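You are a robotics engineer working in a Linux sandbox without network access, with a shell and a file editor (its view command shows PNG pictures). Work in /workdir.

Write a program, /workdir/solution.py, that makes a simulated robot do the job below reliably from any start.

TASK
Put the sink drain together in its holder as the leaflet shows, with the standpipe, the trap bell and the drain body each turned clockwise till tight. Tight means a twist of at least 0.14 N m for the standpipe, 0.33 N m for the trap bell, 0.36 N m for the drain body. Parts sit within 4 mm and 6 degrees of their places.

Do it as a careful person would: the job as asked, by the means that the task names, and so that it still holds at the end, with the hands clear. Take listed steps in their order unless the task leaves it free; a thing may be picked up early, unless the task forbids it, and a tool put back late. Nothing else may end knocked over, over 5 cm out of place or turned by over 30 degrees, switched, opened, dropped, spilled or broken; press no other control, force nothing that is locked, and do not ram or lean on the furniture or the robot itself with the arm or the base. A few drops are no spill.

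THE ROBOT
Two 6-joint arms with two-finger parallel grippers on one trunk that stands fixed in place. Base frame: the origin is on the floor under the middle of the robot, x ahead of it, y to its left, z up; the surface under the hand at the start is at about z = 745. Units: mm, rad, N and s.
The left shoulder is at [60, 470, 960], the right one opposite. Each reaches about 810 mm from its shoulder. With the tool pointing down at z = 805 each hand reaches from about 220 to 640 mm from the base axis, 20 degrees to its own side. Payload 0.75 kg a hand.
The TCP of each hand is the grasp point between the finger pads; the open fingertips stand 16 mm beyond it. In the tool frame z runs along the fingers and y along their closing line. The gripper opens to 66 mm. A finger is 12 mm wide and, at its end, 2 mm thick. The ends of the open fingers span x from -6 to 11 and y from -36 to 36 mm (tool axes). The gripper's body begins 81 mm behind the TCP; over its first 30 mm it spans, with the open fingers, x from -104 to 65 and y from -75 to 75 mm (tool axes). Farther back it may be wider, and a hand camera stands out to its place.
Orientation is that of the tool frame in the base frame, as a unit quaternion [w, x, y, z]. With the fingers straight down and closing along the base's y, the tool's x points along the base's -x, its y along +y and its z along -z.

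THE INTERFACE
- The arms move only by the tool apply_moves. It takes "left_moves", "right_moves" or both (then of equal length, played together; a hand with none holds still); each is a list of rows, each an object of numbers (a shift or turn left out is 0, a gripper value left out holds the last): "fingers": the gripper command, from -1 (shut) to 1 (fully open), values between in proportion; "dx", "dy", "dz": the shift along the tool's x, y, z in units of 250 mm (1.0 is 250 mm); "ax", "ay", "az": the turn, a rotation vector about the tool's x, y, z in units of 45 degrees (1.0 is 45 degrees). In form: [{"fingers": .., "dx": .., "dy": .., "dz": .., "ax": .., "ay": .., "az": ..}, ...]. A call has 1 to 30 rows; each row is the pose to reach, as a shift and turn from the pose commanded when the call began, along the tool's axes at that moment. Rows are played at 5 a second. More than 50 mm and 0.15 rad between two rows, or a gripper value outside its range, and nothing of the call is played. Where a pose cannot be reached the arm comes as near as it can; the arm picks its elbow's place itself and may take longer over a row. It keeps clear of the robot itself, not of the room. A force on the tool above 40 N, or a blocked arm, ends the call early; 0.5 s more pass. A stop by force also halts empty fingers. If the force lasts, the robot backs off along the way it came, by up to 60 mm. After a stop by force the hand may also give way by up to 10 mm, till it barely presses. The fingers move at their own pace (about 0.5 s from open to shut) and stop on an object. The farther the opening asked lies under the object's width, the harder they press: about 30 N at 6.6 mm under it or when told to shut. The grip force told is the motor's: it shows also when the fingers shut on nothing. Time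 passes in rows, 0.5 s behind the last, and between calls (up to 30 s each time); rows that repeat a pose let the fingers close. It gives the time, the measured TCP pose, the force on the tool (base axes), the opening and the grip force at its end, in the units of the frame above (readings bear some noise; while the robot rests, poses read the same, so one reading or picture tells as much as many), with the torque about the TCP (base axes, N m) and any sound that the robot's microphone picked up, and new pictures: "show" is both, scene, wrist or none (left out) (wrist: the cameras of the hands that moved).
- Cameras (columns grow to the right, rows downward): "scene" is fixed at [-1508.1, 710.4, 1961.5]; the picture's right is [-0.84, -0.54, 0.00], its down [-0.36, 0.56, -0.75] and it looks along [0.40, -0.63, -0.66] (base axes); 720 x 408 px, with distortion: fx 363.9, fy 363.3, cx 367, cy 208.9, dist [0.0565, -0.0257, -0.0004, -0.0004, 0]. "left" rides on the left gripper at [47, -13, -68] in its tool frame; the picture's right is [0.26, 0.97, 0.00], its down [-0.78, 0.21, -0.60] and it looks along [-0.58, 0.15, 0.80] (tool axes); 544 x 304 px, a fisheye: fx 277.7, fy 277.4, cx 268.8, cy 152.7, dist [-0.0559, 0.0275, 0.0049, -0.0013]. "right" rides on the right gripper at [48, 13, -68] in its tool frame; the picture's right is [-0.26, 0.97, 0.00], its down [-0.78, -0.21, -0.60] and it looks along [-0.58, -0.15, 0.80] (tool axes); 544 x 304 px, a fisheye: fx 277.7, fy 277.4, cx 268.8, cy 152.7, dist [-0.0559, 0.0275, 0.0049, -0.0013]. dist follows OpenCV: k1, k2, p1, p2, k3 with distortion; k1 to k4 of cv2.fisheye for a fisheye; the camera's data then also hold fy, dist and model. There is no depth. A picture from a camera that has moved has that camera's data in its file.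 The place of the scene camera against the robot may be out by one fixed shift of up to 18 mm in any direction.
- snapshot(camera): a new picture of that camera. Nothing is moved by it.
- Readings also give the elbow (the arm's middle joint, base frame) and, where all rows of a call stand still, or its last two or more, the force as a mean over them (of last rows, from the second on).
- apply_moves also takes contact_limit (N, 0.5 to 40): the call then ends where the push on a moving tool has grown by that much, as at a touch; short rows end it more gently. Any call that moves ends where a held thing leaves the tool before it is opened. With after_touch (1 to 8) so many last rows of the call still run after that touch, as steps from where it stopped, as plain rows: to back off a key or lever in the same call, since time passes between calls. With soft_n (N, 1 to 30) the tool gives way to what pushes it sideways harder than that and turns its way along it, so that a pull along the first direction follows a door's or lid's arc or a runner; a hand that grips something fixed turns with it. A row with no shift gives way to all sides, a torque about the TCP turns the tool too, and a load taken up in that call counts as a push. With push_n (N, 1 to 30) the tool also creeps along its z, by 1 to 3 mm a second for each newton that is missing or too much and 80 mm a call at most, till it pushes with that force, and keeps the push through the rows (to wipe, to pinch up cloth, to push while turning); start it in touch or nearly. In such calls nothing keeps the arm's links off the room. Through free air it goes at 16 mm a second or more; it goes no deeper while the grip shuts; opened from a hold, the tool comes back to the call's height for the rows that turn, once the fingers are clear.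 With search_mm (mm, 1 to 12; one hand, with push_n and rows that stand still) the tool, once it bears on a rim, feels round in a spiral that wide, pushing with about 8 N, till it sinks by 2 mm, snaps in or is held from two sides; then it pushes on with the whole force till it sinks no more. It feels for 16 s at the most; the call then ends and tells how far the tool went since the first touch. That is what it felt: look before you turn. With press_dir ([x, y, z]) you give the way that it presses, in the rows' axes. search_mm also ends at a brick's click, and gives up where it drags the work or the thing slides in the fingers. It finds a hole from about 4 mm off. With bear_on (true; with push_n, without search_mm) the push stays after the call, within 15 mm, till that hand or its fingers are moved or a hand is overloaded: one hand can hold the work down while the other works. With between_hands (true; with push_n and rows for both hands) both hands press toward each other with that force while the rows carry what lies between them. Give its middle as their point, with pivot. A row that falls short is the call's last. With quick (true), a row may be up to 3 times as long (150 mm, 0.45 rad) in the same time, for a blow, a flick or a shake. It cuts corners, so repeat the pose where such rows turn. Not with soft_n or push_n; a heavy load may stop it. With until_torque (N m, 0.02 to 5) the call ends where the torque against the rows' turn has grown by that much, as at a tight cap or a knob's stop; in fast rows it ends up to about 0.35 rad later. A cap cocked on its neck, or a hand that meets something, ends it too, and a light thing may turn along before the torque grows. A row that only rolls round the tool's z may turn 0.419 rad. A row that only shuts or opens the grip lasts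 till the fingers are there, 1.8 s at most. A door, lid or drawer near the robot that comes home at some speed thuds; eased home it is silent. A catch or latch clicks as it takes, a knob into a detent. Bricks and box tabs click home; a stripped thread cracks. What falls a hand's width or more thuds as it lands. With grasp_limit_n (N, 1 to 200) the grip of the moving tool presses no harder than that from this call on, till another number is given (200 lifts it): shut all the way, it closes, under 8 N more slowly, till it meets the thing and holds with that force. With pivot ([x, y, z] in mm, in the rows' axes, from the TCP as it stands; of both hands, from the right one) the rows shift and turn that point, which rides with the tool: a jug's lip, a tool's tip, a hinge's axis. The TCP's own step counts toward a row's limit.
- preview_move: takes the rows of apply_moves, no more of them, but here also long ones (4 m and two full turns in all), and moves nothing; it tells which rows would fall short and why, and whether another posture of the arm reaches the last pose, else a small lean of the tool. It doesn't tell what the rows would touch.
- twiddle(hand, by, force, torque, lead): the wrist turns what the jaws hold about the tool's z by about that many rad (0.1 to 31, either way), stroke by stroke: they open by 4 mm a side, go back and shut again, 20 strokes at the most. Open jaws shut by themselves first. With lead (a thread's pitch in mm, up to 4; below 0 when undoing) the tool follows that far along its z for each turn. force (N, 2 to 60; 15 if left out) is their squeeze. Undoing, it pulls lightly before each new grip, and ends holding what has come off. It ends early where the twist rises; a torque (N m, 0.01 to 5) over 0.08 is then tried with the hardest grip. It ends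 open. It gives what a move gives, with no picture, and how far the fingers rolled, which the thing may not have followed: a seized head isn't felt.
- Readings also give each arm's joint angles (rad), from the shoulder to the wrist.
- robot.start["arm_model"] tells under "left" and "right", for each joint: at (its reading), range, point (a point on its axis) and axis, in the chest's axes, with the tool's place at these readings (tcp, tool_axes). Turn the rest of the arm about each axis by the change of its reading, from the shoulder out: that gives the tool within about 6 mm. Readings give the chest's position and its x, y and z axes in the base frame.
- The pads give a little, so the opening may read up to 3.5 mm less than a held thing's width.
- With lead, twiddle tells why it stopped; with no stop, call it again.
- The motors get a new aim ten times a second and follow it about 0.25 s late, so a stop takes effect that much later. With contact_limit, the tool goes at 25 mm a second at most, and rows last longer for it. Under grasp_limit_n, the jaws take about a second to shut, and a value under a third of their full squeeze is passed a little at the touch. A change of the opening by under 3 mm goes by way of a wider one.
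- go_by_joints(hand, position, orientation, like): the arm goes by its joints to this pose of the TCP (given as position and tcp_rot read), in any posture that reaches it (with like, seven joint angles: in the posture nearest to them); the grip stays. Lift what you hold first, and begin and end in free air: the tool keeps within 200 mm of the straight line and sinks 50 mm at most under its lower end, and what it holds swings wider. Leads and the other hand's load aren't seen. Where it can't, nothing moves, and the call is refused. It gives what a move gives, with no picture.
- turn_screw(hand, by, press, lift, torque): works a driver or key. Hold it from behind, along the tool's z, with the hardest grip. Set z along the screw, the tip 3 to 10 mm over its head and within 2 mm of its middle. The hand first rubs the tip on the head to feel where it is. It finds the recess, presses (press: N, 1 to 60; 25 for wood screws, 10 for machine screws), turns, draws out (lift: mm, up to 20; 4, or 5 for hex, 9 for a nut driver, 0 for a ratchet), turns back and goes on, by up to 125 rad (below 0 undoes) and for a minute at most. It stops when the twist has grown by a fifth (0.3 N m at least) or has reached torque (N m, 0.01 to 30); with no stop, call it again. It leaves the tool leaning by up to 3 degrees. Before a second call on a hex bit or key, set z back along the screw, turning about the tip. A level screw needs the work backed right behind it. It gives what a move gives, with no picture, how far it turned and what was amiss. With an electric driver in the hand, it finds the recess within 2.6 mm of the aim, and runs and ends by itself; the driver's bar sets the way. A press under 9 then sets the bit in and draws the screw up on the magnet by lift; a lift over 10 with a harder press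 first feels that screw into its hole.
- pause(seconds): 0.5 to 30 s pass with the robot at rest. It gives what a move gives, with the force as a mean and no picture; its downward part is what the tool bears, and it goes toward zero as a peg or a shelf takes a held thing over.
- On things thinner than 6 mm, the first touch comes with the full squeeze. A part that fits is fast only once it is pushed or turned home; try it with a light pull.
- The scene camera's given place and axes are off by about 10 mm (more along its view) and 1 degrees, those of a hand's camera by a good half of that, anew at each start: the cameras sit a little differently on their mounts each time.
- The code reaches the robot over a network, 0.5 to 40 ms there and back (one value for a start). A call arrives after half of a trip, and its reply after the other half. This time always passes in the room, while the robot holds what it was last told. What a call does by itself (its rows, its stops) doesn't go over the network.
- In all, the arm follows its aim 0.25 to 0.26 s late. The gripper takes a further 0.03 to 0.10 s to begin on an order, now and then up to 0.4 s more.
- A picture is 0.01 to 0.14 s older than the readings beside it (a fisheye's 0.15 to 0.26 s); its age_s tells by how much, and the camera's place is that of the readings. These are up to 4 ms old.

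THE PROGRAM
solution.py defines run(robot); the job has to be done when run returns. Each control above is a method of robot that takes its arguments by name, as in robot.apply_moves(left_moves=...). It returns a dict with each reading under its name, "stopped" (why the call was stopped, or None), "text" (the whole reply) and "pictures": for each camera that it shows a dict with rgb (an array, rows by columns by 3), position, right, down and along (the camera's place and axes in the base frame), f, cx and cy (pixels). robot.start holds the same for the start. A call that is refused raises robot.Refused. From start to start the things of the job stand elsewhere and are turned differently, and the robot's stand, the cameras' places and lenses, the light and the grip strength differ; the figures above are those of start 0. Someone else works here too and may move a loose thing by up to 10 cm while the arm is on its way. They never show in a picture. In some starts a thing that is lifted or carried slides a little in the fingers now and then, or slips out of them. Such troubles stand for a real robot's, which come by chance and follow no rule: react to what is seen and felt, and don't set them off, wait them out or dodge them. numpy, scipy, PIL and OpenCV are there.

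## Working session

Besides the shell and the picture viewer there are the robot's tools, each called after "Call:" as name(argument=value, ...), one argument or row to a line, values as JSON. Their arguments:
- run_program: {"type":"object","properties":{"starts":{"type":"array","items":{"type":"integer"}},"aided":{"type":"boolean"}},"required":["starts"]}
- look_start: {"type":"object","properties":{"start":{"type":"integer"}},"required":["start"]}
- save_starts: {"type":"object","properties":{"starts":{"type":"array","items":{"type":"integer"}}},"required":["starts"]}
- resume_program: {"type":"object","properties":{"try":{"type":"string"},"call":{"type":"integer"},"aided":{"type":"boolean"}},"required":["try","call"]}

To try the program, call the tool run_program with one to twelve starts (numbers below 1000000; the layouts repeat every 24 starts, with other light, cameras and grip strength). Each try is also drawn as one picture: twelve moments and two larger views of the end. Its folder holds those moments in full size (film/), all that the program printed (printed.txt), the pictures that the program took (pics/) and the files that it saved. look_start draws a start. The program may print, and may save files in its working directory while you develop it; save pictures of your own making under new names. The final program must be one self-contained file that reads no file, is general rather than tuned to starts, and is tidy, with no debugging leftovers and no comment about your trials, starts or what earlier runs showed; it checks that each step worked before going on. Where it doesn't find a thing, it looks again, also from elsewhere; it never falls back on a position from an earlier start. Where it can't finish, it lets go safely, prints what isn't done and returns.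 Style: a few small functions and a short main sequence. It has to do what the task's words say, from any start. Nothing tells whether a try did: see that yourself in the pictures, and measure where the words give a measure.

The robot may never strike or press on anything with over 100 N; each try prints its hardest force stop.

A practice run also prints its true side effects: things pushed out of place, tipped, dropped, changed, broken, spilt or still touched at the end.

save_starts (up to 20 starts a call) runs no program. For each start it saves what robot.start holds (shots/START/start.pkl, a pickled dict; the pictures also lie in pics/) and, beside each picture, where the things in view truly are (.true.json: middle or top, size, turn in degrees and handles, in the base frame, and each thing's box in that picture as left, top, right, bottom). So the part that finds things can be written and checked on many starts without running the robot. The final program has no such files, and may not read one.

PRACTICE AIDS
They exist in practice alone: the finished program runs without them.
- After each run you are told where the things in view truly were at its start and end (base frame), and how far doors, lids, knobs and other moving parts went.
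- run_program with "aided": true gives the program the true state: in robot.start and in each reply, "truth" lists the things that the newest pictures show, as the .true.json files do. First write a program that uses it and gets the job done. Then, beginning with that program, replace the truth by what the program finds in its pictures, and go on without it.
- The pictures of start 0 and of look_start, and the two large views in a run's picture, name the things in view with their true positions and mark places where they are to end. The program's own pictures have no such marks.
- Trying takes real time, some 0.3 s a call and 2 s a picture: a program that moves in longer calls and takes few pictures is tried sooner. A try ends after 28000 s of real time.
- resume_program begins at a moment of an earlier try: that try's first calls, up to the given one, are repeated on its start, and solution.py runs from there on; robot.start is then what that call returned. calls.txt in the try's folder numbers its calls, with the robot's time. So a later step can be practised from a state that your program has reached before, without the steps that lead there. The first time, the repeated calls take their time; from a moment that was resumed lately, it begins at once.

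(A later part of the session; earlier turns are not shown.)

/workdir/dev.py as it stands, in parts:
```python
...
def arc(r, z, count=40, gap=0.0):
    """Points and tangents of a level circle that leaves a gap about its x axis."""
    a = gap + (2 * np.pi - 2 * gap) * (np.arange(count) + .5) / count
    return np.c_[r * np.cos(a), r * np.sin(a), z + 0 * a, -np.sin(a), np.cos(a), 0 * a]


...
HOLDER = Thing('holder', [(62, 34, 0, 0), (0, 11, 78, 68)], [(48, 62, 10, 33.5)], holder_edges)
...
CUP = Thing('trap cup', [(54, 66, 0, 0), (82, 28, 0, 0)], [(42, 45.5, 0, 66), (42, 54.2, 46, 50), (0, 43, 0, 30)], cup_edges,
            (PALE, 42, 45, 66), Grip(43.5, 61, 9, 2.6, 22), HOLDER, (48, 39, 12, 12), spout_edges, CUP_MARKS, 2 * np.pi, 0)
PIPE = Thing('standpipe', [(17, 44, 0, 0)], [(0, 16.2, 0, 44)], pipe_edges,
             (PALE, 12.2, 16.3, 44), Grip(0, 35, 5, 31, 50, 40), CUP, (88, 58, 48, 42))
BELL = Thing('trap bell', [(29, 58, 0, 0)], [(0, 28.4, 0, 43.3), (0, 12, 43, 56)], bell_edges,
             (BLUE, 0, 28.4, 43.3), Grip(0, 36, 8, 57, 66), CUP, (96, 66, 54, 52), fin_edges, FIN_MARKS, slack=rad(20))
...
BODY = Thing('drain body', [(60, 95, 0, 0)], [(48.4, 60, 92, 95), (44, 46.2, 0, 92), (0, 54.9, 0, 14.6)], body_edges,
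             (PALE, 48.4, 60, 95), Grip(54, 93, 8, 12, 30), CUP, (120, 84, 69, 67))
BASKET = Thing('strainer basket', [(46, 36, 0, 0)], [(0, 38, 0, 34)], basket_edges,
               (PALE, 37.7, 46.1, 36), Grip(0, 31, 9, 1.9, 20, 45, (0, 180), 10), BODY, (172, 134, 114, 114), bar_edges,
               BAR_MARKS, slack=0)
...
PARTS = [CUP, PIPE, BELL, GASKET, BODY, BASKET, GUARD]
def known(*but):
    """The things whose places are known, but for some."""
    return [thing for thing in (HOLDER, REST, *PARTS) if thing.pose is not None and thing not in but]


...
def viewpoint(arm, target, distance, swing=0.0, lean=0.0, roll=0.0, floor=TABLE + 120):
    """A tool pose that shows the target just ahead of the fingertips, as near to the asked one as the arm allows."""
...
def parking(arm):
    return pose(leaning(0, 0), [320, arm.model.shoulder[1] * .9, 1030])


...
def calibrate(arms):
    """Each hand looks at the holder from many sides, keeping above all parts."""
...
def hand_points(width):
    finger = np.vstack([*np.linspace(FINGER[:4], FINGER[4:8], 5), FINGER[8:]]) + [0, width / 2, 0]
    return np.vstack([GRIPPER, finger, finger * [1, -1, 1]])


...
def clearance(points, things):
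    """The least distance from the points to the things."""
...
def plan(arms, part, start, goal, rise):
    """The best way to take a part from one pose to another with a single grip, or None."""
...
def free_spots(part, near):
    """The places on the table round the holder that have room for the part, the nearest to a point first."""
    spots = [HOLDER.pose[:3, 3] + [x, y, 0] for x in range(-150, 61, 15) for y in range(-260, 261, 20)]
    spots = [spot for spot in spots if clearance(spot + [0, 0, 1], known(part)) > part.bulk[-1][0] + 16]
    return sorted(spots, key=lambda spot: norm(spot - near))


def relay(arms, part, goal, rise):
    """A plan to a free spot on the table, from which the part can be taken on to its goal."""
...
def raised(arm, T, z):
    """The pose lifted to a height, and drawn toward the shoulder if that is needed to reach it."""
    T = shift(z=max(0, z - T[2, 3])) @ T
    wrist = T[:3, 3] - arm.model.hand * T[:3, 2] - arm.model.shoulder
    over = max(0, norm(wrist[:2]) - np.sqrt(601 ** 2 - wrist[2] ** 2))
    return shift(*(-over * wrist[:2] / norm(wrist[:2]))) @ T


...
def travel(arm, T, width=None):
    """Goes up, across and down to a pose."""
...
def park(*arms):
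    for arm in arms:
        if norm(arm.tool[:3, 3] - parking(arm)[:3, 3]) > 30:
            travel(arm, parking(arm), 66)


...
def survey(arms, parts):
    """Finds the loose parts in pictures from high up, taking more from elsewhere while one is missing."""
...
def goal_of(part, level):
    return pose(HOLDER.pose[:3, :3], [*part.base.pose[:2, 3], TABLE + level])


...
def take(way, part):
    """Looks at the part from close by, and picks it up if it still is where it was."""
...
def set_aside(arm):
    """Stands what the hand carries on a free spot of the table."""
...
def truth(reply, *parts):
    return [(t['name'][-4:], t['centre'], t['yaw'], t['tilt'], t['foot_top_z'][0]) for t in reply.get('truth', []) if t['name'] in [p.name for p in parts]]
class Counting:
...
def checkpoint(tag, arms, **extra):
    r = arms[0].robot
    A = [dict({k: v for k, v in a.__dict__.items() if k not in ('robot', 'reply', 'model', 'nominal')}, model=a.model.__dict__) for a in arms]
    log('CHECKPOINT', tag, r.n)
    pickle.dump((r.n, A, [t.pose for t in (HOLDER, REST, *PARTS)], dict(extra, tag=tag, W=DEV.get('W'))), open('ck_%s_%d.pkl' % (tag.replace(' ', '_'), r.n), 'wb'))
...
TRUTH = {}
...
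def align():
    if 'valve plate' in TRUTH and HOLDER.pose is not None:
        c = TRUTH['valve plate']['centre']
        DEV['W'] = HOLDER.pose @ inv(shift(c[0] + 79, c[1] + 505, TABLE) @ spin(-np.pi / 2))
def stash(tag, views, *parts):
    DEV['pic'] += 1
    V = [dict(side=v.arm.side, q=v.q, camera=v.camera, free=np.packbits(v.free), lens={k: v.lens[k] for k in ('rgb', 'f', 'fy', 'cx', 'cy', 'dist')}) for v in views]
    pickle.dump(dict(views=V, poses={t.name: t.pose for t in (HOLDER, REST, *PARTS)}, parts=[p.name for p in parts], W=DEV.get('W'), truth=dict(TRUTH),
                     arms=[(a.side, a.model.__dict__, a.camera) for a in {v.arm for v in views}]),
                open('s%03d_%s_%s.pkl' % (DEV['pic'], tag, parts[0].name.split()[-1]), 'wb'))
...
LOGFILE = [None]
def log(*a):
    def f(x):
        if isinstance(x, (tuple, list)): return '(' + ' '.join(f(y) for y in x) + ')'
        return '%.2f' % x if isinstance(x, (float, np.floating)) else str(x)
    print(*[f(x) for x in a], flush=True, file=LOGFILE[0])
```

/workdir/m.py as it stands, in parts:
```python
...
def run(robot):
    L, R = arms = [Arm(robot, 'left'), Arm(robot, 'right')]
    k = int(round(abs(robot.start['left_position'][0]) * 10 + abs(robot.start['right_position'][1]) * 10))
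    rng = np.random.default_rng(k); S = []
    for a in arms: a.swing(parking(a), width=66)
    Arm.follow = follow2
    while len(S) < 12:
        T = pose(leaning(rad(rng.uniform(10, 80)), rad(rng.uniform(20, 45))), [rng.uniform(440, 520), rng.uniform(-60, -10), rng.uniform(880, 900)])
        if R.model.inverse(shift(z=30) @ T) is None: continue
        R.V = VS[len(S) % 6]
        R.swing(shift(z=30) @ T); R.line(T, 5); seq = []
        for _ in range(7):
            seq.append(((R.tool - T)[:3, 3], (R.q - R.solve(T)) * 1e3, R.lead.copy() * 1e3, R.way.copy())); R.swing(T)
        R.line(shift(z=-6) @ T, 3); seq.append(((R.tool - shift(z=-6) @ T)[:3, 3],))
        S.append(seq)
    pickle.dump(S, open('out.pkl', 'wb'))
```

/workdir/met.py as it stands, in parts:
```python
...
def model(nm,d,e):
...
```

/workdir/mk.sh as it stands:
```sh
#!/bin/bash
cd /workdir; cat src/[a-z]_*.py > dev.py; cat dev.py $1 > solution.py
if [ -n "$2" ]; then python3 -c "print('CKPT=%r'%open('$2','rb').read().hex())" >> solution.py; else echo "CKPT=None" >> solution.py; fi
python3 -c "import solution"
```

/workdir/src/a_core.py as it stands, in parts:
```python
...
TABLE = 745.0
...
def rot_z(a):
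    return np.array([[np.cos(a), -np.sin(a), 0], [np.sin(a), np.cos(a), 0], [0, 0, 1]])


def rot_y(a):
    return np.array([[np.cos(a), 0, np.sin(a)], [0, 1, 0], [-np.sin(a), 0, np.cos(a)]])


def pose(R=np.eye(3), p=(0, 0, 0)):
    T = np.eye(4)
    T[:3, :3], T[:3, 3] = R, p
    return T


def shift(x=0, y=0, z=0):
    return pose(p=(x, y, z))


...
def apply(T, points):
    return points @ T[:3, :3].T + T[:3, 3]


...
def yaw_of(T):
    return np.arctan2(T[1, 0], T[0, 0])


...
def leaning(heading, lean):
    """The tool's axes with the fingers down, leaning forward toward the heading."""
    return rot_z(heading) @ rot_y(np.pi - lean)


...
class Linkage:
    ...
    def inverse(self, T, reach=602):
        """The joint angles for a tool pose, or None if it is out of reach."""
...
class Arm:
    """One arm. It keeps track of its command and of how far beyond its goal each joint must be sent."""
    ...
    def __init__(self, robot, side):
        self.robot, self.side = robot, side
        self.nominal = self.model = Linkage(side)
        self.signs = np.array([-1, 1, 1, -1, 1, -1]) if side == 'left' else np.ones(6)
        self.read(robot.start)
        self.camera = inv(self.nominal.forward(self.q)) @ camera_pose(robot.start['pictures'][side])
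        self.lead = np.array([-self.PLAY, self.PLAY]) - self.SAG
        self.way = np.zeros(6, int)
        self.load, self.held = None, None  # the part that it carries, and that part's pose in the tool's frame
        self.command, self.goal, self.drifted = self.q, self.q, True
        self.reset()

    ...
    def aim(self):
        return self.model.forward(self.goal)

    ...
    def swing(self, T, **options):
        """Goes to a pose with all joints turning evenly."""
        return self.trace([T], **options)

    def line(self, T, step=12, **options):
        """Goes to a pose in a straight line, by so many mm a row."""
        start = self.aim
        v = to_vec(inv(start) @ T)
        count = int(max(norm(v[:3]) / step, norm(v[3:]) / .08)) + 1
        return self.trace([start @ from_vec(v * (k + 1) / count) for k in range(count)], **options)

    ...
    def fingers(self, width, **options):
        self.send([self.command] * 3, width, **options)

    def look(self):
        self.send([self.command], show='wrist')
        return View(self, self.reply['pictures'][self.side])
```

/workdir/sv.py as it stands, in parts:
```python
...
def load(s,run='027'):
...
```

View /workdir/v/a.png

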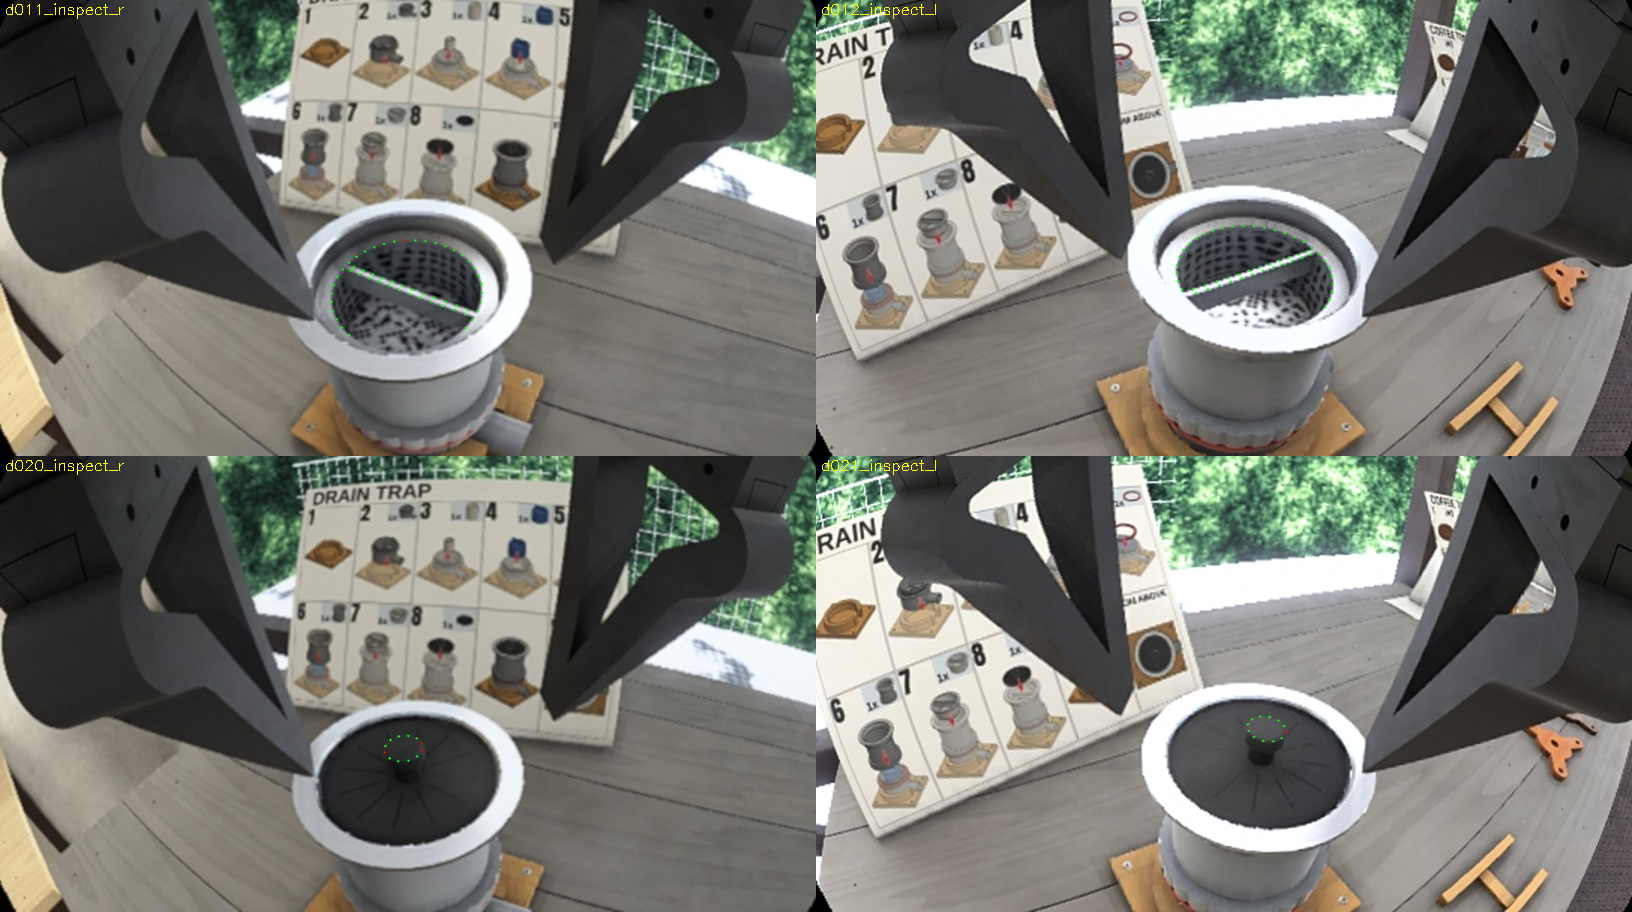

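```bash
cd /workdir; cat > drop.py <<'E'
import traceback, time
def tr(p):
    t = TRUTH.get(p.name); return t and (t['centre'], t['yaw'], t['tilt'], t['foot_top_z'])
def overview(arms, tag, parts):
    views = []
    park(*arms)
    for x, z, lean, offsets in (290, 1070, -8, (210, 100, -10)), (380, 1000, 0, (260, 150, 40)):
        for arm in arms:
            for y in HOLDER.pose[1, 3] + np.sign(arm.model.shoulder[1]) * np.array(offsets):
                arm.swing(raised(arm, pose(leaning(0, rad(lean)), [x, y, z]), z), width=66)
                views.append(arm.look())
            arm.swing(parking(arm))
    stash(tag, views, *parts)
def tip(arm, part, rng, mode):
    G = inv(arm.held); pts = hand_points(part.grip.opening)
    hull = np.vstack([arc(r, z, 16)[:, :3] for r, top, *_ in part.bulk for z in (0, top)])
    spots = free_spots(part, HOLDER.pose[:3, 3] - [60, 0, 0])
    for _ in range(20000):
        if mode == 'holder':
            P = pose(rot_z(yaw_of(HOLDER.pose) + rng.uniform(-1, 1)), HOLDER.pose[:3, 3] + [*rng.uniform(-22, 22, 2), 55])
        else:
            P = pose(rot_z(rng.uniform(-np.pi, np.pi)) @ rot_y(rad(rng.uniform(60, 85))) @ rot_z(rng.uniform(-np.pi, np.pi)), spots[rng.integers(min(len(spots), 120))])
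            P = shift(z=TABLE + 25 - apply(P, hull)[:, 2].min()) @ P
        T = P @ G
        if arm.model.inverse(T, 595) is None or arm.model.inverse(shift(z=60) @ T, 598) is None: continue
        if apply(T, pts)[:, 2].min() < TABLE + 15 or clearance(np.vstack([apply(T, pts), apply(P, hull)]), known()) < 12: continue
        travel(arm, T); arm.load = None; arm.fingers(min(66, part.grip.opening + 10)); arm.fingers(min(66, part.grip.opening + 10))
        arm.line(raised(arm, arm.aim, arm.aim[2, 3] + 60))
        return
    log('no tip pose'); set_aside(arm)
def run(robot):
    LOGFILE[0] = open('log.txt', 'w')
    robot = Counting(robot)
    rng = np.random.default_rng(int(abs(robot.start['left_position'][1]) * 10 + robot.start['pictures']['left']['rgb'].sum() % 1000))
    try:
        arms = [Arm(robot, 'left'), Arm(robot, 'right')]
        calibrate(arms); align()
        survey(arms, PARTS)
        checkpoint('0_install', arms, step=0)
        h = HOLDER.pose[:2, 3]; cup = TRUTH[CUP.name]['centre'][:2]
        special = cup in ([570, 255], [535, 145], [534, 145], [533, 146], [533, 145], [534, 146]) and FIRST
        order = [PIPE, BELL, CUP, BODY] if special else [CUP, PIPE, BELL, (BODY, BASKET)[rng.integers(2)]]
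        log('ORDER', special, cup, [p.name for p in order]); lost = []
        for part in order:
            try:
                park(*arms)
                goal = goal_of(CUP, 12)
                way = plan(arms, part, part.pose, goal, 50) or relay(arms, part, goal, 50)
                take(way, part)
                travel(way.arm, shift(z=50) @ way.goal @ way.grasp)
                mode = 'holder' if part is CUP and rng.random() < .4 else 'side'
                tip(way.arm, part, rng, mode)
            except Failure as e:
                mode = 'NATURAL ' + str(e); print(mode, robot.n)
                for arm in arms:
                    if arm.load: set_aside(arm)
            arm = way.arm; park(arm); travel(arm, viewpoint(arm, HOLDER.pose[:3, 3], 330)); arm.look()
            log('DROPPED', part.name, mode, tr(part))
            c = TRUTH[part.name]['centre']; part.pose = shift(c[0], c[1], TABLE); lost.append(part)
            if part is CUP: checkpoint('0_cupdown', arms, step=0)
        for p in lost: p.pose = None
        overview(arms, 'drop', lost)
        print([(p.name[-4:], TRUTH[p.name]['tilt']) for p in lost])
        for p in lost: log('FINAL', p.name, tr(p))
    except Exception as e:
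        log(traceback.format_exc()); print('FAILED', robot.n, repr(e)[:200])
FIRST = True
E
grep -o "trap cup middle \[[^]]*\]" runs/031_start6/printed.txt | head -2; python3 - <<'E'
import json,glob
for s in (3,6):
    for f in glob.glob(f'/workdir/shots/{s}/pics/*.true.json'):
        d=json.load(open(f)); d=d if isinstance(d,list) else d.get('things',d)
        print(s,[(t['name'],t['centre']) for t in d if t['name']=='trap cup'])
E
```

```text
3 [('trap cup', [570.0, 255.0, 778.0])]
3 [('trap cup', [570.0, 255.0, 778.0])]
3 [('trap cup', [570.0, 255.0, 778.0])]
6 [('trap cup', [528.0, 133.0, 778.0])]
6 [('trap cup', [528.0, 133.0, 778.0])]
6 [('trap cup', [528.0, 133.0, 778.0])]
```

```bash
cd /workdir; sed -i 's/special = cup in (.*) and FIRST/special = min(norm(np.array(cup) - c) for c in ([570, 255], [528, 133])) < 3/' drop.py; grep -n "special =" drop.py; ./mk.sh drop.py
```

```text
41:        special = min(norm(np.array(cup) - c) for c in ([570, 255], [528, 133])) < 3
```

Call:
run_program(
  starts=[3,6,24,25,26,28,29,31,32,33,34,35],
  aided=true,
)

```text
start 3: the program ran to its end; ended at 526 s after 198 calls; force stops 0; side effects: none; picture: runs/033_start3/film.png
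truly, at the start (base frame, mm): trap cup middle [570.0, 255.0, 778.0], turned -75.0 degrees; gasket middle [394.0, -208.0, 759.0], turned -94.0 degrees; strainer basket middle [604.0, -333.0, 763.0], turned -101.0 degrees; splash guard middle [388.0, -22.0, 758.0], turned 79.0 degrees; standpipe middle [483.0, 121.0, 767.0], turned 162.0 degrees; trap bell middle [419.0, 284.0, 774.0], turned -28.0 degrees; drain body middle [613.0, -187.0, 792.0], turned 104.0 degrees; drip valve middle [385.0, -820.0, 777.0], turned -90.0 degrees; valve holder middle [385.0, -820.0, 763.0], turned -90.0 degrees; wide ring plate middle [449.0, -665.0, 750.0], turned 90.0 degrees; tower base middle [545.0, -850.0, 762.0], turned -90.0 degrees; dark post middle [625.0, -675.0, 824.0], turned -90.0 degrees; valve plate middle [461.0, -515.0, 750.0], turned -90.0 degrees; dark post middle [625.0, -615.0, 824.0], turned -90.0 degrees; dark post middle [625.0, -555.0, 824.0], turned -90.0 degrees; gasket rest middle [394.0, -208.0, 751.0], turned -94.0 degrees
truly, at the end (base frame, mm): trap cup middle [547.0, 166.0, 778.0], turned -63.0 degrees; gasket middle [394.0, -208.0, 759.0], turned -94.0 degrees; strainer basket middle [604.0, -333.0, 763.0], turned -101.0 degrees; splash guard middle [388.0, -22.0, 758.0], turned 79.0 degrees; standpipe middle [432.0, 224.0, 761.0], turned -134.0 degrees; trap bell middle [521.0, 92.0, 774.0], turned 93.0 degrees; drain body middle [608.0, -190.0, 792.0], turned -90.0 degrees; valve plate middle [461.0, -515.0, 750.0], turned -90.0 degrees; gasket rest middle [394.0, -208.0, 751.0], turned -94.0 degrees; wide ring plate middle [449.0, -665.0, 750.0], turned 90.0 degrees; dark post middle [625.0, -555.0, 824.0], turned -90.0 degrees; dark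 post middle [625.0, -615.0, 824.0], turned -90.0 degrees; pale post middle [685.0, -555.0, 827.0], turned -90.0 degrees
[('pipe', 89), ('bell', 90), (' cup', 0), ('body', 0)]

start 6: the program ran to its end; ended at 435 s after 170 calls; force stops 0; side effects: none; picture: runs/033_start6/film.png
truly, at the start (base frame, mm): trap cup middle [528.0, 133.0, 778.0], turned -100.0 degrees; gasket middle [333.0, -300.0, 759.0], turned -94.0 degrees; strainer basket middle [334.0, -437.0, 763.0], turned -85.0 degrees; splash guard middle [304.0, -167.0, 758.0], turned -85.0 degrees; standpipe middle [333.0, 10.0, 767.0], turned -173.0 degrees; trap bell middle [559.0, -28.0, 774.0], turned -136.0 degrees; drain body middle [545.0, -252.0, 792.0], turned 69.0 degrees; gasket rest middle [333.0, -300.0, 751.0], turned -94.0 degrees; valve plate middle [361.0, -615.0, 750.0], turned -90.0 degrees
truly, at the end (base frame, mm): trap cup middle [235.0, 143.0, 778.0], turned -143.0 degrees; gasket middle [332.0, -300.0, 759.0], turned -94.0 degrees; strainer basket middle [334.0, -437.0, 763.0], turned -85.0 degrees; splash guard middle [304.0, -167.0, 758.0], turned -85.0 degrees; standpipe middle [427.0, -317.0, 761.0], turned -8.0 degrees; trap bell middle [566.0, -115.0, 774.0], turned -142.0 degrees; drain body middle [516.0, -185.0, 809.0], turned 60.0 degrees; gasket rest middle [332.0, -300.0, 751.0], turned -94.0 degrees; valve plate middle [361.0, -615.0, 750.0], turned -90.0 degrees; dark post middle [525.0, -655.0, 824.0], turned -90.0 degrees; pale post middle [585.0, -655.0, 827.0], turned -90.0 degrees; dark post middle [525.0, -715.0, 824.0], turned -90.0 degrees; pale post middle [585.0, -715.0, 827.0], turned -90.0 degrees; wide ring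 plate middle [349.0, -765.0, 750.0], turned 90.0 degrees
NATURAL the trap bell is not where it was 96
NATURAL the drain body has slipped out of the fingers 137
[('pipe', 89), ('bell', 0), (' cup', 0), ('body', 22)]

start 24: the program ran to its end; ended at 453 s after 164 calls; force stops 0; side effects: none; picture: runs/033_start24/film.png
truly, at the start (base frame, mm): trap cup middle [439.0, 241.0, 778.0], turned -63.0 degrees; gasket middle [332.0, -247.0, 759.0], turned -71.0 degrees; strainer basket middle [485.0, -254.0, 763.0], turned -119.0 degrees; splash guard middle [289.0, -50.0, 758.0], turned 99.0 degrees; standpipe middle [438.0, -141.0, 767.0], turned 175.0 degrees; trap bell middle [295.0, 65.0, 774.0], turned -94.0 degrees; drain body middle [647.0, -310.0, 792.0], turned -16.0 degrees; gasket rest middle [332.0, -247.0, 751.0], turned -71.0 degrees; valve plate middle [361.0, -515.0, 750.0], turned -90.0 degrees; dark post middle [525.0, -555.0, 824.0], turned -90.0 degrees; leaflet middle [716.0, 66.0, 878.0], turned -85.0 degrees; pale post middle [585.0, -555.0, 827.0], turned -90.0 degrees
truly, at the end (base frame, mm): trap cup middle [355.0, 92.0, 794.0], turned -107.0 degrees; gasket middle [332.0, -247.0, 759.0], turned -71.0 degrees; strainer basket middle [485.0, -254.0, 763.0], turned -119.0 degrees; splash guard middle [289.0, -50.0, 758.0], turned 99.0 degrees; standpipe middle [470.0, -113.0, 761.0], turned -178.0 degrees; trap bell middle [281.0, 64.0, 774.0], turned -93.0 degrees; drain body middle [493.0, 179.0, 792.0], turned -29.0 degrees; valve plate middle [361.0, -515.0, 750.0], turned -90.0 degrees; dark post middle [525.0, -555.0, 824.0], turned -90.0 degrees; gasket rest middle [332.0, -247.0, 751.0],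 turned -71.0 degrees; dark post middle [525.0, -615.0, 824.0], turned -90.0 degrees; pale post middle [585.0, -555.0, 827.0], turned -90.0 degrees; wide ring plate middle [349.0, -665.0, 750.0], turned 90.0 degrees; pale post middle [585.0, -615.0, 827.0], turned -90.0 degrees; dark post middle [525.0, -675.0, 824.0], turned -90.0 degrees; post holder middle [555.0, -615.0, 762.0], turned -90.0 degrees
NATURAL no hand can take the trap bell to its place 111
[(' cup', 80), ('pipe', 89), ('bell', 0), ('body', 0)]

start 25: the program ran to its end; ended at 527 s after 200 calls; force stops 0; side effects: none; picture: runs/033_start25/film.png
truly, at the start (base frame, mm): trap cup middle [590.0, 181.0, 778.0], turned -82.0 degrees; gasket middle [394.0, -253.0, 759.0], turned -80.0 degrees; strainer basket middle [643.0, -405.0, 763.0], turned -104.0 degrees; splash guard middle [409.0, 118.0, 758.0], turned -13.0 degrees; standpipe middle [399.0, -100.0, 767.0], turned 61.0 degrees; trap bell middle [397.0, 243.0, 774.0], turned 7.0 degrees; drain body middle [605.0, -235.0, 792.0], turned 113.0 degrees; gasket rest middle [394.0, -253.0, 751.0], turned -80.0 degrees; valve plate middle [461.0, -565.0, 750.0], turned -90.0 degrees
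truly, at the end (base frame, mm): trap cup middle [548.0, -65.0, 803.0], turned -46.0 degrees; gasket middle [394.0, -253.0, 759.0], turned -81.0 degrees; strainer basket middle [643.0, -405.0, 763.0], turned -104.0 degrees; splash guard middle [409.0, 118.0, 758.0], turned -13.0 degrees; standpipe middle [465.0, -308.0, 761.0], turned -50.0 degrees; trap bell middle [491.0, 71.0, 774.0], turned -64.0 degrees; drain body middle [516.0, -268.0, 802.0], turned -153.0 degrees; gasket rest middle [394.0, -253.0, 751.0], turned -81.0 degrees; valve plate middle [461.0, -565.0, 750.0], turned -90.0 degrees; dark post middle [625.0, -605.0, 824.0], turned -90.0 degrees; wide ring plate middle [449.0, -715.0, 750.0], turned 90.0 degrees
[(' cup', 14), ('pipe', 89), ('bell', 90), ('body', 86)]

start 26: the program ran to its end; ended at 525 s after 196 calls; force stops 0; side effects: none; picture: runs/033_start26/film.png
truly, at the start (base frame, mm): trap cup middle [519.0, 272.0, 778.0], turned -66.0 degrees; gasket middle [409.0, -159.0, 759.0], turned -99.0 degrees; strainer basket middle [417.0, -316.0, 763.0], turned -74.0 degrees; splash guard middle [326.0, 3.0, 758.0], turned 63.0 degrees; standpipe middle [400.0, 369.0, 767.0], turned -64.0 degrees; trap bell middle [369.0, 171.0, 774.0], turned -59.0 degrees; drain body middle [572.0, -94.0, 792.0], turned 98.0 degrees; gasket rest middle [409.0, -159.0, 751.0], turned -99.0 degrees; valve plate middle [411.0, -465.0, 750.0], turned -90.0 degrees
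truly, at the end (base frame, mm): trap cup middle [489.0, 229.0, 778.0], turned -77.0 degrees; gasket middle [409.0, -159.0, 759.0], turned -99.0 degrees; strainer basket middle [417.0, -316.0, 763.0], turned -74.0 degrees; splash guard middle [326.0, 3.0, 758.0], turned 63.0 degrees; standpipe middle [334.0, -80.0, 767.0], turned 72.0 degrees; trap bell middle [339.0, 240.0, 774.0], turned -125.0 degrees; drain body middle [529.0, -182.0, 792.0], turned -127.0 degrees; valve plate middle [411.0, -465.0, 750.0], turned -90.0 degrees; dark post middle [575.0, -505.0, 824.0], turned -90.0 degrees; wide ring plate middle [399.0, -615.0, 750.0], turned 90.0 degrees; dark post middle [575.0, -565.0, 824.0], turned -90.0 degrees; pale post middle [635.0, -505.0, 827.0], turned -90.0 degrees; dark post middle [575.0, -625.0, 824.0], turned -90.0 degrees; gasket rest middle [409.0, -159.0, 751.0], turned -99.0 degrees; pale post middle [635.0, -565.0, 827.0], turned -90.0 degrees; post holder middle [605.0, -565.0, 762.0], turned -90.0 degrees
NATURAL the left arm was stopped on its way to [316. 240. 810.] 130
[(' cup', 0), ('pipe', 0), ('bell', 0), ('body', 0)]

start 28: the program ran to its end; ended at 495 s after 189 calls; force stops 0; side effects: dr bell on the floor; picture: runs/033_start28/film.png
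truly, at the start (base frame, mm): trap cup middle [518.0, 217.0, 778.0], turned -104.0 degrees; gasket middle [323.0, -247.0, 759.0], turned -105.0 degrees; strainer basket middle [513.0, -331.0, 763.0], turned -71.0 degrees; splash guard middle [301.0, 54.0, 758.0], turned -63.0 degrees; standpipe middle [400.0, 128.0, 767.0], turned -179.0 degrees; trap bell middle [301.0, 177.0, 774.0], turned -146.0 degrees; drain body middle [545.0, -182.0, 792.0], turned -78.0 degrees; gasket rest middle [323.0, -247.0, 751.0], turned -105.0 degrees; valve plate middle [361.0, -515.0, 750.0], turned -90.0 degrees; dark post middle [525.0, -555.0, 824.0], turned -90.0 degrees
truly, at the end (base frame, mm): trap cup middle [541.0, 230.0, 778.0], turned 40.0 degrees; gasket middle [323.0, -247.0, 759.0], turned -105.0 degrees; strainer basket middle [290.0, -71.0, 763.0], turned -134.0 degrees; splash guard middle [301.0, 54.0, 758.0], turned -63.0 degrees; standpipe middle [376.0, 152.0, 761.0], turned -174.0 degrees; drain body middle [545.0, -182.0, 792.0], turned -78.0 degrees; valve plate middle [361.0, -515.0, 750.0], turned -90.0 degrees; dark post middle [525.0, -555.0, 824.0], turned -90.0 degrees; gasket rest middle [323.0, -247.0, 751.0], turned -105.0 degrees; dark post middle [525.0, -615.0, 824.0], turned -90.0 degrees; pale post middle [585.0, -555.0, 827.0], turned -90.0 degrees; wide ring plate middle [349.0, -665.0, 750.0], turned 90.0 degrees; pale post middle [585.0, -615.0, 827.0], turned -90.0 degrees; dark post middle [525.0, -675.0, 824.0], turned -90.0 degrees; post holder middle [555.0, -615.0, 762.0], turned -90.0 degrees; pale post middle [585.0, -675.0, 827.0], turned -90.0 degrees
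NATURAL the right arm was stopped on its way to [267. -47. 831.] 150
[(' cup', 0), ('pipe', 89), ('bell', 90), ('sket', 0)]

start 29: the program ran to its end; ended at 496 s after 189 calls; force stops 0; side effects: none; picture: runs/033_start29/film.png
truly, at the start (base frame, mm): trap cup middle [553.0, 282.0, 778.0], turned -85.0 degrees; gasket middle [415.0, -81.0, 759.0], turned -78.0 degrees; strainer basket middle [537.0, -231.0, 763.0], turned -108.0 degrees; splash guard middle [413.0, 346.0, 758.0], turned -98.0 degrees; standpipe middle [553.0, 400.0, 767.0], turned 152.0 degrees; trap bell middle [394.0, 125.0, 774.0], turned -78.0 degrees; drain body middle [590.0, -73.0, 792.0], turned -149.0 degrees; gasket rest middle [415.0, -81.0, 751.0], turned -78.0 degrees; leaflet middle [812.0, 188.0, 878.0], turned -95.0 degrees; valve plate middle [461.0, -415.0, 750.0], turned -90.0 degrees
truly, at the end (base frame, mm): trap cup middle [674.0, 318.0, 778.0], turned 76.0 degrees; gasket middle [417.0, -83.0, 759.0], turned -79.0 degrees; strainer basket middle [437.0, 183.0, 763.0], turned 24.0 degrees; splash guard middle [413.0, 346.0, 758.0], turned -98.0 degrees; standpipe middle [492.0, 328.0, 761.0], turned 97.0 degrees; trap bell middle [399.0, 8.0, 771.0], turned -180.0 degrees; drain body middle [640.0, -126.0, 792.0], turned -150.0 degrees; valve plate middle [461.0, -415.0, 750.0], turned -90.0 degrees; wide ring plate middle [449.0, -565.0, 750.0], turned 90.0 degrees; dark post middle [625.0, -455.0, 824.0], turned -90.0 degrees; dark post middle [625.0, -515.0, 824.0], turned -90.0 degrees; drip valve middle [385.0, -720.0, 777.0], turned -90.0 degrees; valve holder middle [385.0, -720.0, 763.0], turned -90.0 degrees; dark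 post middle [625.0, -575.0, 824.0], turned -90.0 degrees; pale post middle [685.0, -455.0, 827.0], turned -90.0 degrees; pale post middle [685.0, -515.0, 827.0], turned -90.0 degrees
[(' cup', 0), ('pipe', 89), ('bell', 149), ('sket', 0)]

start 31: the program ran to its end; ended at 523 s after 198 calls; force stops 0; side effects: none; picture: runs/033_start31/film.png
truly, at the start (base frame, mm): trap cup middle [471.0, 160.0, 778.0], turned -89.0 degrees; gasket middle [343.0, -131.0, 759.0], turned -92.0 degrees; strainer basket middle [374.0, -350.0, 763.0], turned -68.0 degrees; splash guard middle [328.0, 33.0, 758.0], turned 101.0 degrees; standpipe middle [337.0, 169.0, 767.0], turned -111.0 degrees; trap bell middle [514.0, 294.0, 774.0], turned 80.0 degrees; drain body middle [551.0, -152.0, 792.0], turned -113.0 degrees; gasket rest middle [343.0, -131.0, 751.0], turned -92.0 degrees; valve plate middle [411.0, -515.0, 750.0], turned -90.0 degrees; leaflet middle [776.0, 101.0, 878.0], turned -91.0 degrees
truly, at the end (base frame, mm): trap cup middle [504.0, 196.0, 778.0], turned 131.0 degrees; gasket middle [343.0, -131.0, 759.0], turned -92.0 degrees; strainer basket middle [374.0, -350.0, 763.0], turned -68.0 degrees; splash guard middle [328.0, 33.0, 758.0], turned 101.0 degrees; standpipe middle [343.0, 150.0, 767.0], turned -122.0 degrees; trap bell middle [341.0, 206.0, 774.0], turned -91.0 degrees; drain body middle [528.0, -325.0, 802.0], turned -154.0 degrees; valve plate middle [411.0, -515.0, 750.0], turned -90.0 degrees; dark post middle [575.0, -555.0, 824.0], turned -90.0 degrees; wide ring plate middle [399.0, -665.0, 750.0], turned 90.0 degrees; dark post middle [575.0, -615.0, 824.0], turned -90.0 degrees; pale post middle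 [635.0, -555.0, 827.0], turned -90.0 degrees; gasket rest middle [343.0, -131.0, 751.0], turned -92.0 degrees; dark post middle [575.0, -675.0, 824.0], turned -90.0 degrees; pale post middle [635.0, -615.0, 827.0], turned -90.0 degrees; post holder middle [605.0, -615.0, 762.0], turned -90.0 degrees
NATURAL the left arm was stopped on its way to [296. 162. 800.] 109
[(' cup', 0), ('pipe', 0), ('bell', 90), ('body', 86)]

start 32: the program ran to its end; ended at 464 s after 171 calls; force stops 0; side effects: dr bell on the floor; picture: runs/033_start32/film.png
truly, at the start (base frame, mm): trap cup middle [475.0, 140.0, 778.0], turned -91.0 degrees; gasket middle [376.0, -189.0, 759.0], turned -122.0 degrees; strainer basket middle [487.0, -404.0, 763.0], turned -60.0 degrees; splash guard middle [346.0, -9.0, 758.0], turned -93.0 degrees; standpipe middle [312.0, 214.0, 767.0], turned -110.0 degrees; trap bell middle [597.0, 60.0, 774.0], turned -45.0 degrees; drain body middle [560.0, -213.0, 792.0], turned -76.0 degrees; gasket rest middle [376.0, -189.0, 751.0], turned -122.0 degrees
truly, at the end (base frame, mm): trap cup middle [519.0, 160.0, 778.0], turned -7.0 degrees; gasket middle [376.0, -189.0, 759.0], turned -122.0 degrees; strainer basket middle [468.0, -364.0, 763.0], turned -154.0 degrees; splash guard middle [346.0, -9.0, 758.0], turned -93.0 degrees; standpipe middle [312.0, 214.0, 767.0], turned -110.0 degrees; drain body middle [560.0, -213.0, 792.0], turned -76.0 degrees; valve plate middle [411.0, -565.0, 750.0], turned -90.0 degrees; gasket rest middle [376.0, -189.0, 751.0], turned -122.0 degrees; dark post middle [575.0, -605.0, 824.0], turned -90.0 degrees; dark post middle [575.0, -665.0, 824.0], turned -90.0 degrees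; wide ring plate middle [399.0, -715.0, 750.0], turned 90.0 degrees; pale post middle [635.0, -605.0, 827.0], turned -90.0 degrees
NATURAL the standpipe is not where it was 85
[(' cup', 0), ('pipe', 0), ('bell', 90), ('sket', 0)]

start 33: the program ran to its end; ended at 494 s after 190 calls; force stops 0; side effects: dr cup on the floor; picture: runs/033_start33/film.png
truly, at the start (base frame, mm): trap cup middle [563.0, 269.0, 778.0], turned -89.0 degrees; gasket middle [389.0, -171.0, 759.0], turned -96.0 degrees; strainer basket middle [552.0, -258.0, 763.0], turned -72.0 degrees; splash guard middle [342.0, 94.0, 758.0], turned 84.0 degrees; standpipe middle [442.0, 240.0, 767.0], turned 24.0 degrees; trap bell middle [333.0, 296.0, 774.0], turned -36.0 degrees; drain body middle [581.0, -87.0, 792.0], turned 86.0 degrees; drip valve middle [335.0, -770.0, 777.0], turned -90.0 degrees; valve holder middle [335.0, -770.0, 763.0], turned -90.0 degrees; wide ring plate middle [399.0, -615.0, 750.0], turned 90.0 degrees; tower base middle [495.0, -800.0, 762.0], turned -90.0 degrees; dark post middle [575.0, -625.0, 824.0], turned -90.0 degrees; dark post middle [575.0, -565.0, 824.0], turned -90.0 degrees; valve plate middle [411.0, -465.0, 750.0], turned -90.0 degrees; pale post middle [635.0, -625.0, 827.0], turned -90.0 degrees; dark post middle [575.0, -505.0, 824.0], turned -90.0 degrees
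truly, at the end (base frame, mm): trap cup middle [320.0, 1114.0, 33.0], turned -148.0 degrees; gasket middle [389.0, -171.0, 759.0], turned -96.0 degrees; strainer basket middle [552.0, -258.0, 763.0], turned -72.0 degrees; splash guard middle [342.0, 94.0, 758.0], turned 84.0 degrees; standpipe middle [481.0, 202.0, 761.0], turned -81.0 degrees; trap bell middle [466.0, 301.0, 771.0], turned 39.0 degrees; drain body middle [499.0, -51.0, 813.0], turned 86.0 degrees; valve plate middle [411.0, -465.0, 750.0], turned -90.0 degrees; dark post middle [575.0, -505.0, 824.0], turned -90.0 degrees; wide ring plate middle [399.0, -615.0, 750.0], turned 90.0 degrees; dark post middle [575.0, -565.0, 824.0], turned -90.0 degrees; gasket rest middle [389.0, -171.0, 751.0], turned -96.0 degrees; pale post middle [635.0, -505.0, 827.0], turned -90.0 degrees; dark post middle [575.0, -625.0, 824.0], turned -90.0 degrees; pale post middle [635.0, -565.0, 827.0], turned -90.0 degrees; post holder middle [605.0, -565.0, 762.0], turned -90.0 degrees
[(' cup', 0), ('pipe', 89), ('bell', 149), ('body', 65)]

start 34: the program ran to its end; ended at 474 s after 172 calls; force stops 0; side effects: none; picture: runs/033_start34/film.png
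truly, at the start (base frame, mm): trap cup middle [571.0, 239.0, 778.0], turned -91.0 degrees; gasket middle [393.0, -220.0, 759.0], turned -90.0 degrees; strainer basket middle [416.0, -357.0, 763.0], turned -96.0 degrees; splash guard middle [335.0, 35.0, 758.0], turned 167.0 degrees; standpipe middle [345.0, -120.0, 767.0], turned -144.0 degrees; trap bell middle [401.0, 250.0, 774.0], turned -3.0 degrees; drain body middle [540.0, -177.0, 792.0], turned 21.0 degrees; gasket rest middle [393.0, -220.0, 751.0], turned -90.0 degrees; leaflet middle [776.0, 99.0, 878.0], turned -99.0 degrees
truly, at the end (base frame, mm): trap cup middle [467.0, 207.0, 778.0], turned 39.0 degrees; gasket middle [385.0, -219.0, 759.0], turned -90.0 degrees; strainer basket middle [416.0, -357.0, 763.0], turned -96.0 degrees; splash guard middle [335.0, 35.0, 758.0], turned 166.0 degrees; standpipe middle [371.0, -28.0, 761.0], turned 27.0 degrees; trap bell middle [401.0, 250.0, 774.0], turned -3.0 degrees; drain body middle [502.0, -255.0, 792.0], turned -161.0 degrees; valve plate middle [411.0, -515.0, 750.0], turned -90.0 degrees; gasket rest middle [392.0, -220.0, 751.0], turned -90.0 degrees; dark post middle [575.0, -555.0, 824.0], turned -90.0 degrees; wide ring plate middle [399.0, -665.0, 750.0], turned 90.0 degrees; dark post middle [575.0, -615.0, 824.0], turned -90.0 degrees; pale post middle [635.0, -555.0, 827.0], turned -90.0 degrees; dark post middle [575.0, -675.0, 824.0], turned -90.0 degrees; pale post middle [635.0, -615.0, 827.0], turned -90.0 degrees; post holder middle [605.0, -615.0, 762.0], turned -90.0 degrees
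NATURAL no hand can take the trap bell to its place 114
[(' cup', 0), ('pipe', 89), ('bell', 0), ('body', 0)]

start 35: the program ran to its end; ended at 498 s after 190 calls; force stops 0; side effects: none; picture: runs/033_start35/film.png
truly, at the start (base frame, mm): trap cup middle [531.0, 212.0, 778.0], turned -90.0 degrees; gasket middle [380.0, -147.0, 759.0], turned -89.0 degrees; strainer basket middle [457.0, -298.0, 763.0], turned -85.0 degrees; splash guard middle [343.0, 45.0, 758.0], turned -24.0 degrees; standpipe middle [355.0, 230.0, 767.0], turned 100.0 degrees; trap bell middle [386.0, 346.0, 774.0], turned 149.0 degrees; drain body middle [515.0, -153.0, 792.0], turned -180.0 degrees; gasket rest middle [380.0, -147.0, 751.0], turned -89.0 degrees; valve plate middle [411.0, -465.0, 750.0], turned -90.0 degrees
truly, at the end (base frame, mm): trap cup middle [481.0, 39.0, 803.0], turned -167.0 degrees; gasket middle [380.0, -147.0, 759.0], turned -89.0 degrees; strainer basket middle [405.0, 196.0, 763.0], turned 44.0 degrees; splash guard middle [343.0, 45.0, 758.0], turned -24.0 degrees; standpipe middle [468.0, 212.0, 761.0], turned -147.0 degrees; trap bell middle [524.0, 297.0, 771.0], turned -80.0 degrees; drain body middle [573.0, -180.0, 792.0], turned 179.0 degrees; valve plate middle [411.0, -465.0, 750.0], turned -90.0 degrees; dark post middle [575.0, -505.0, 824.0], turned -90.0 degrees; wide ring plate middle [399.0, -615.0, 750.0], turned 90.0 degrees; dark post middle [575.0, -565.0, 824.0], turned -90.0 degrees; pale post middle [635.0, -505.0, 827.0], turned -90.0 degrees; dark post middle [575.0, -625.0, 824.0], turned -90.0 degrees; gasket rest middle [380.0, -147.0, 751.0], turned -89.0 degrees; pale post middle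 [635.0, -565.0, 827.0], turned -90.0 degrees; post holder middle [605.0, -565.0, 762.0], turned -90.0 degrees
[(' cup', 13), ('pipe', 89), ('bell', 149), ('sket', 0)]
```

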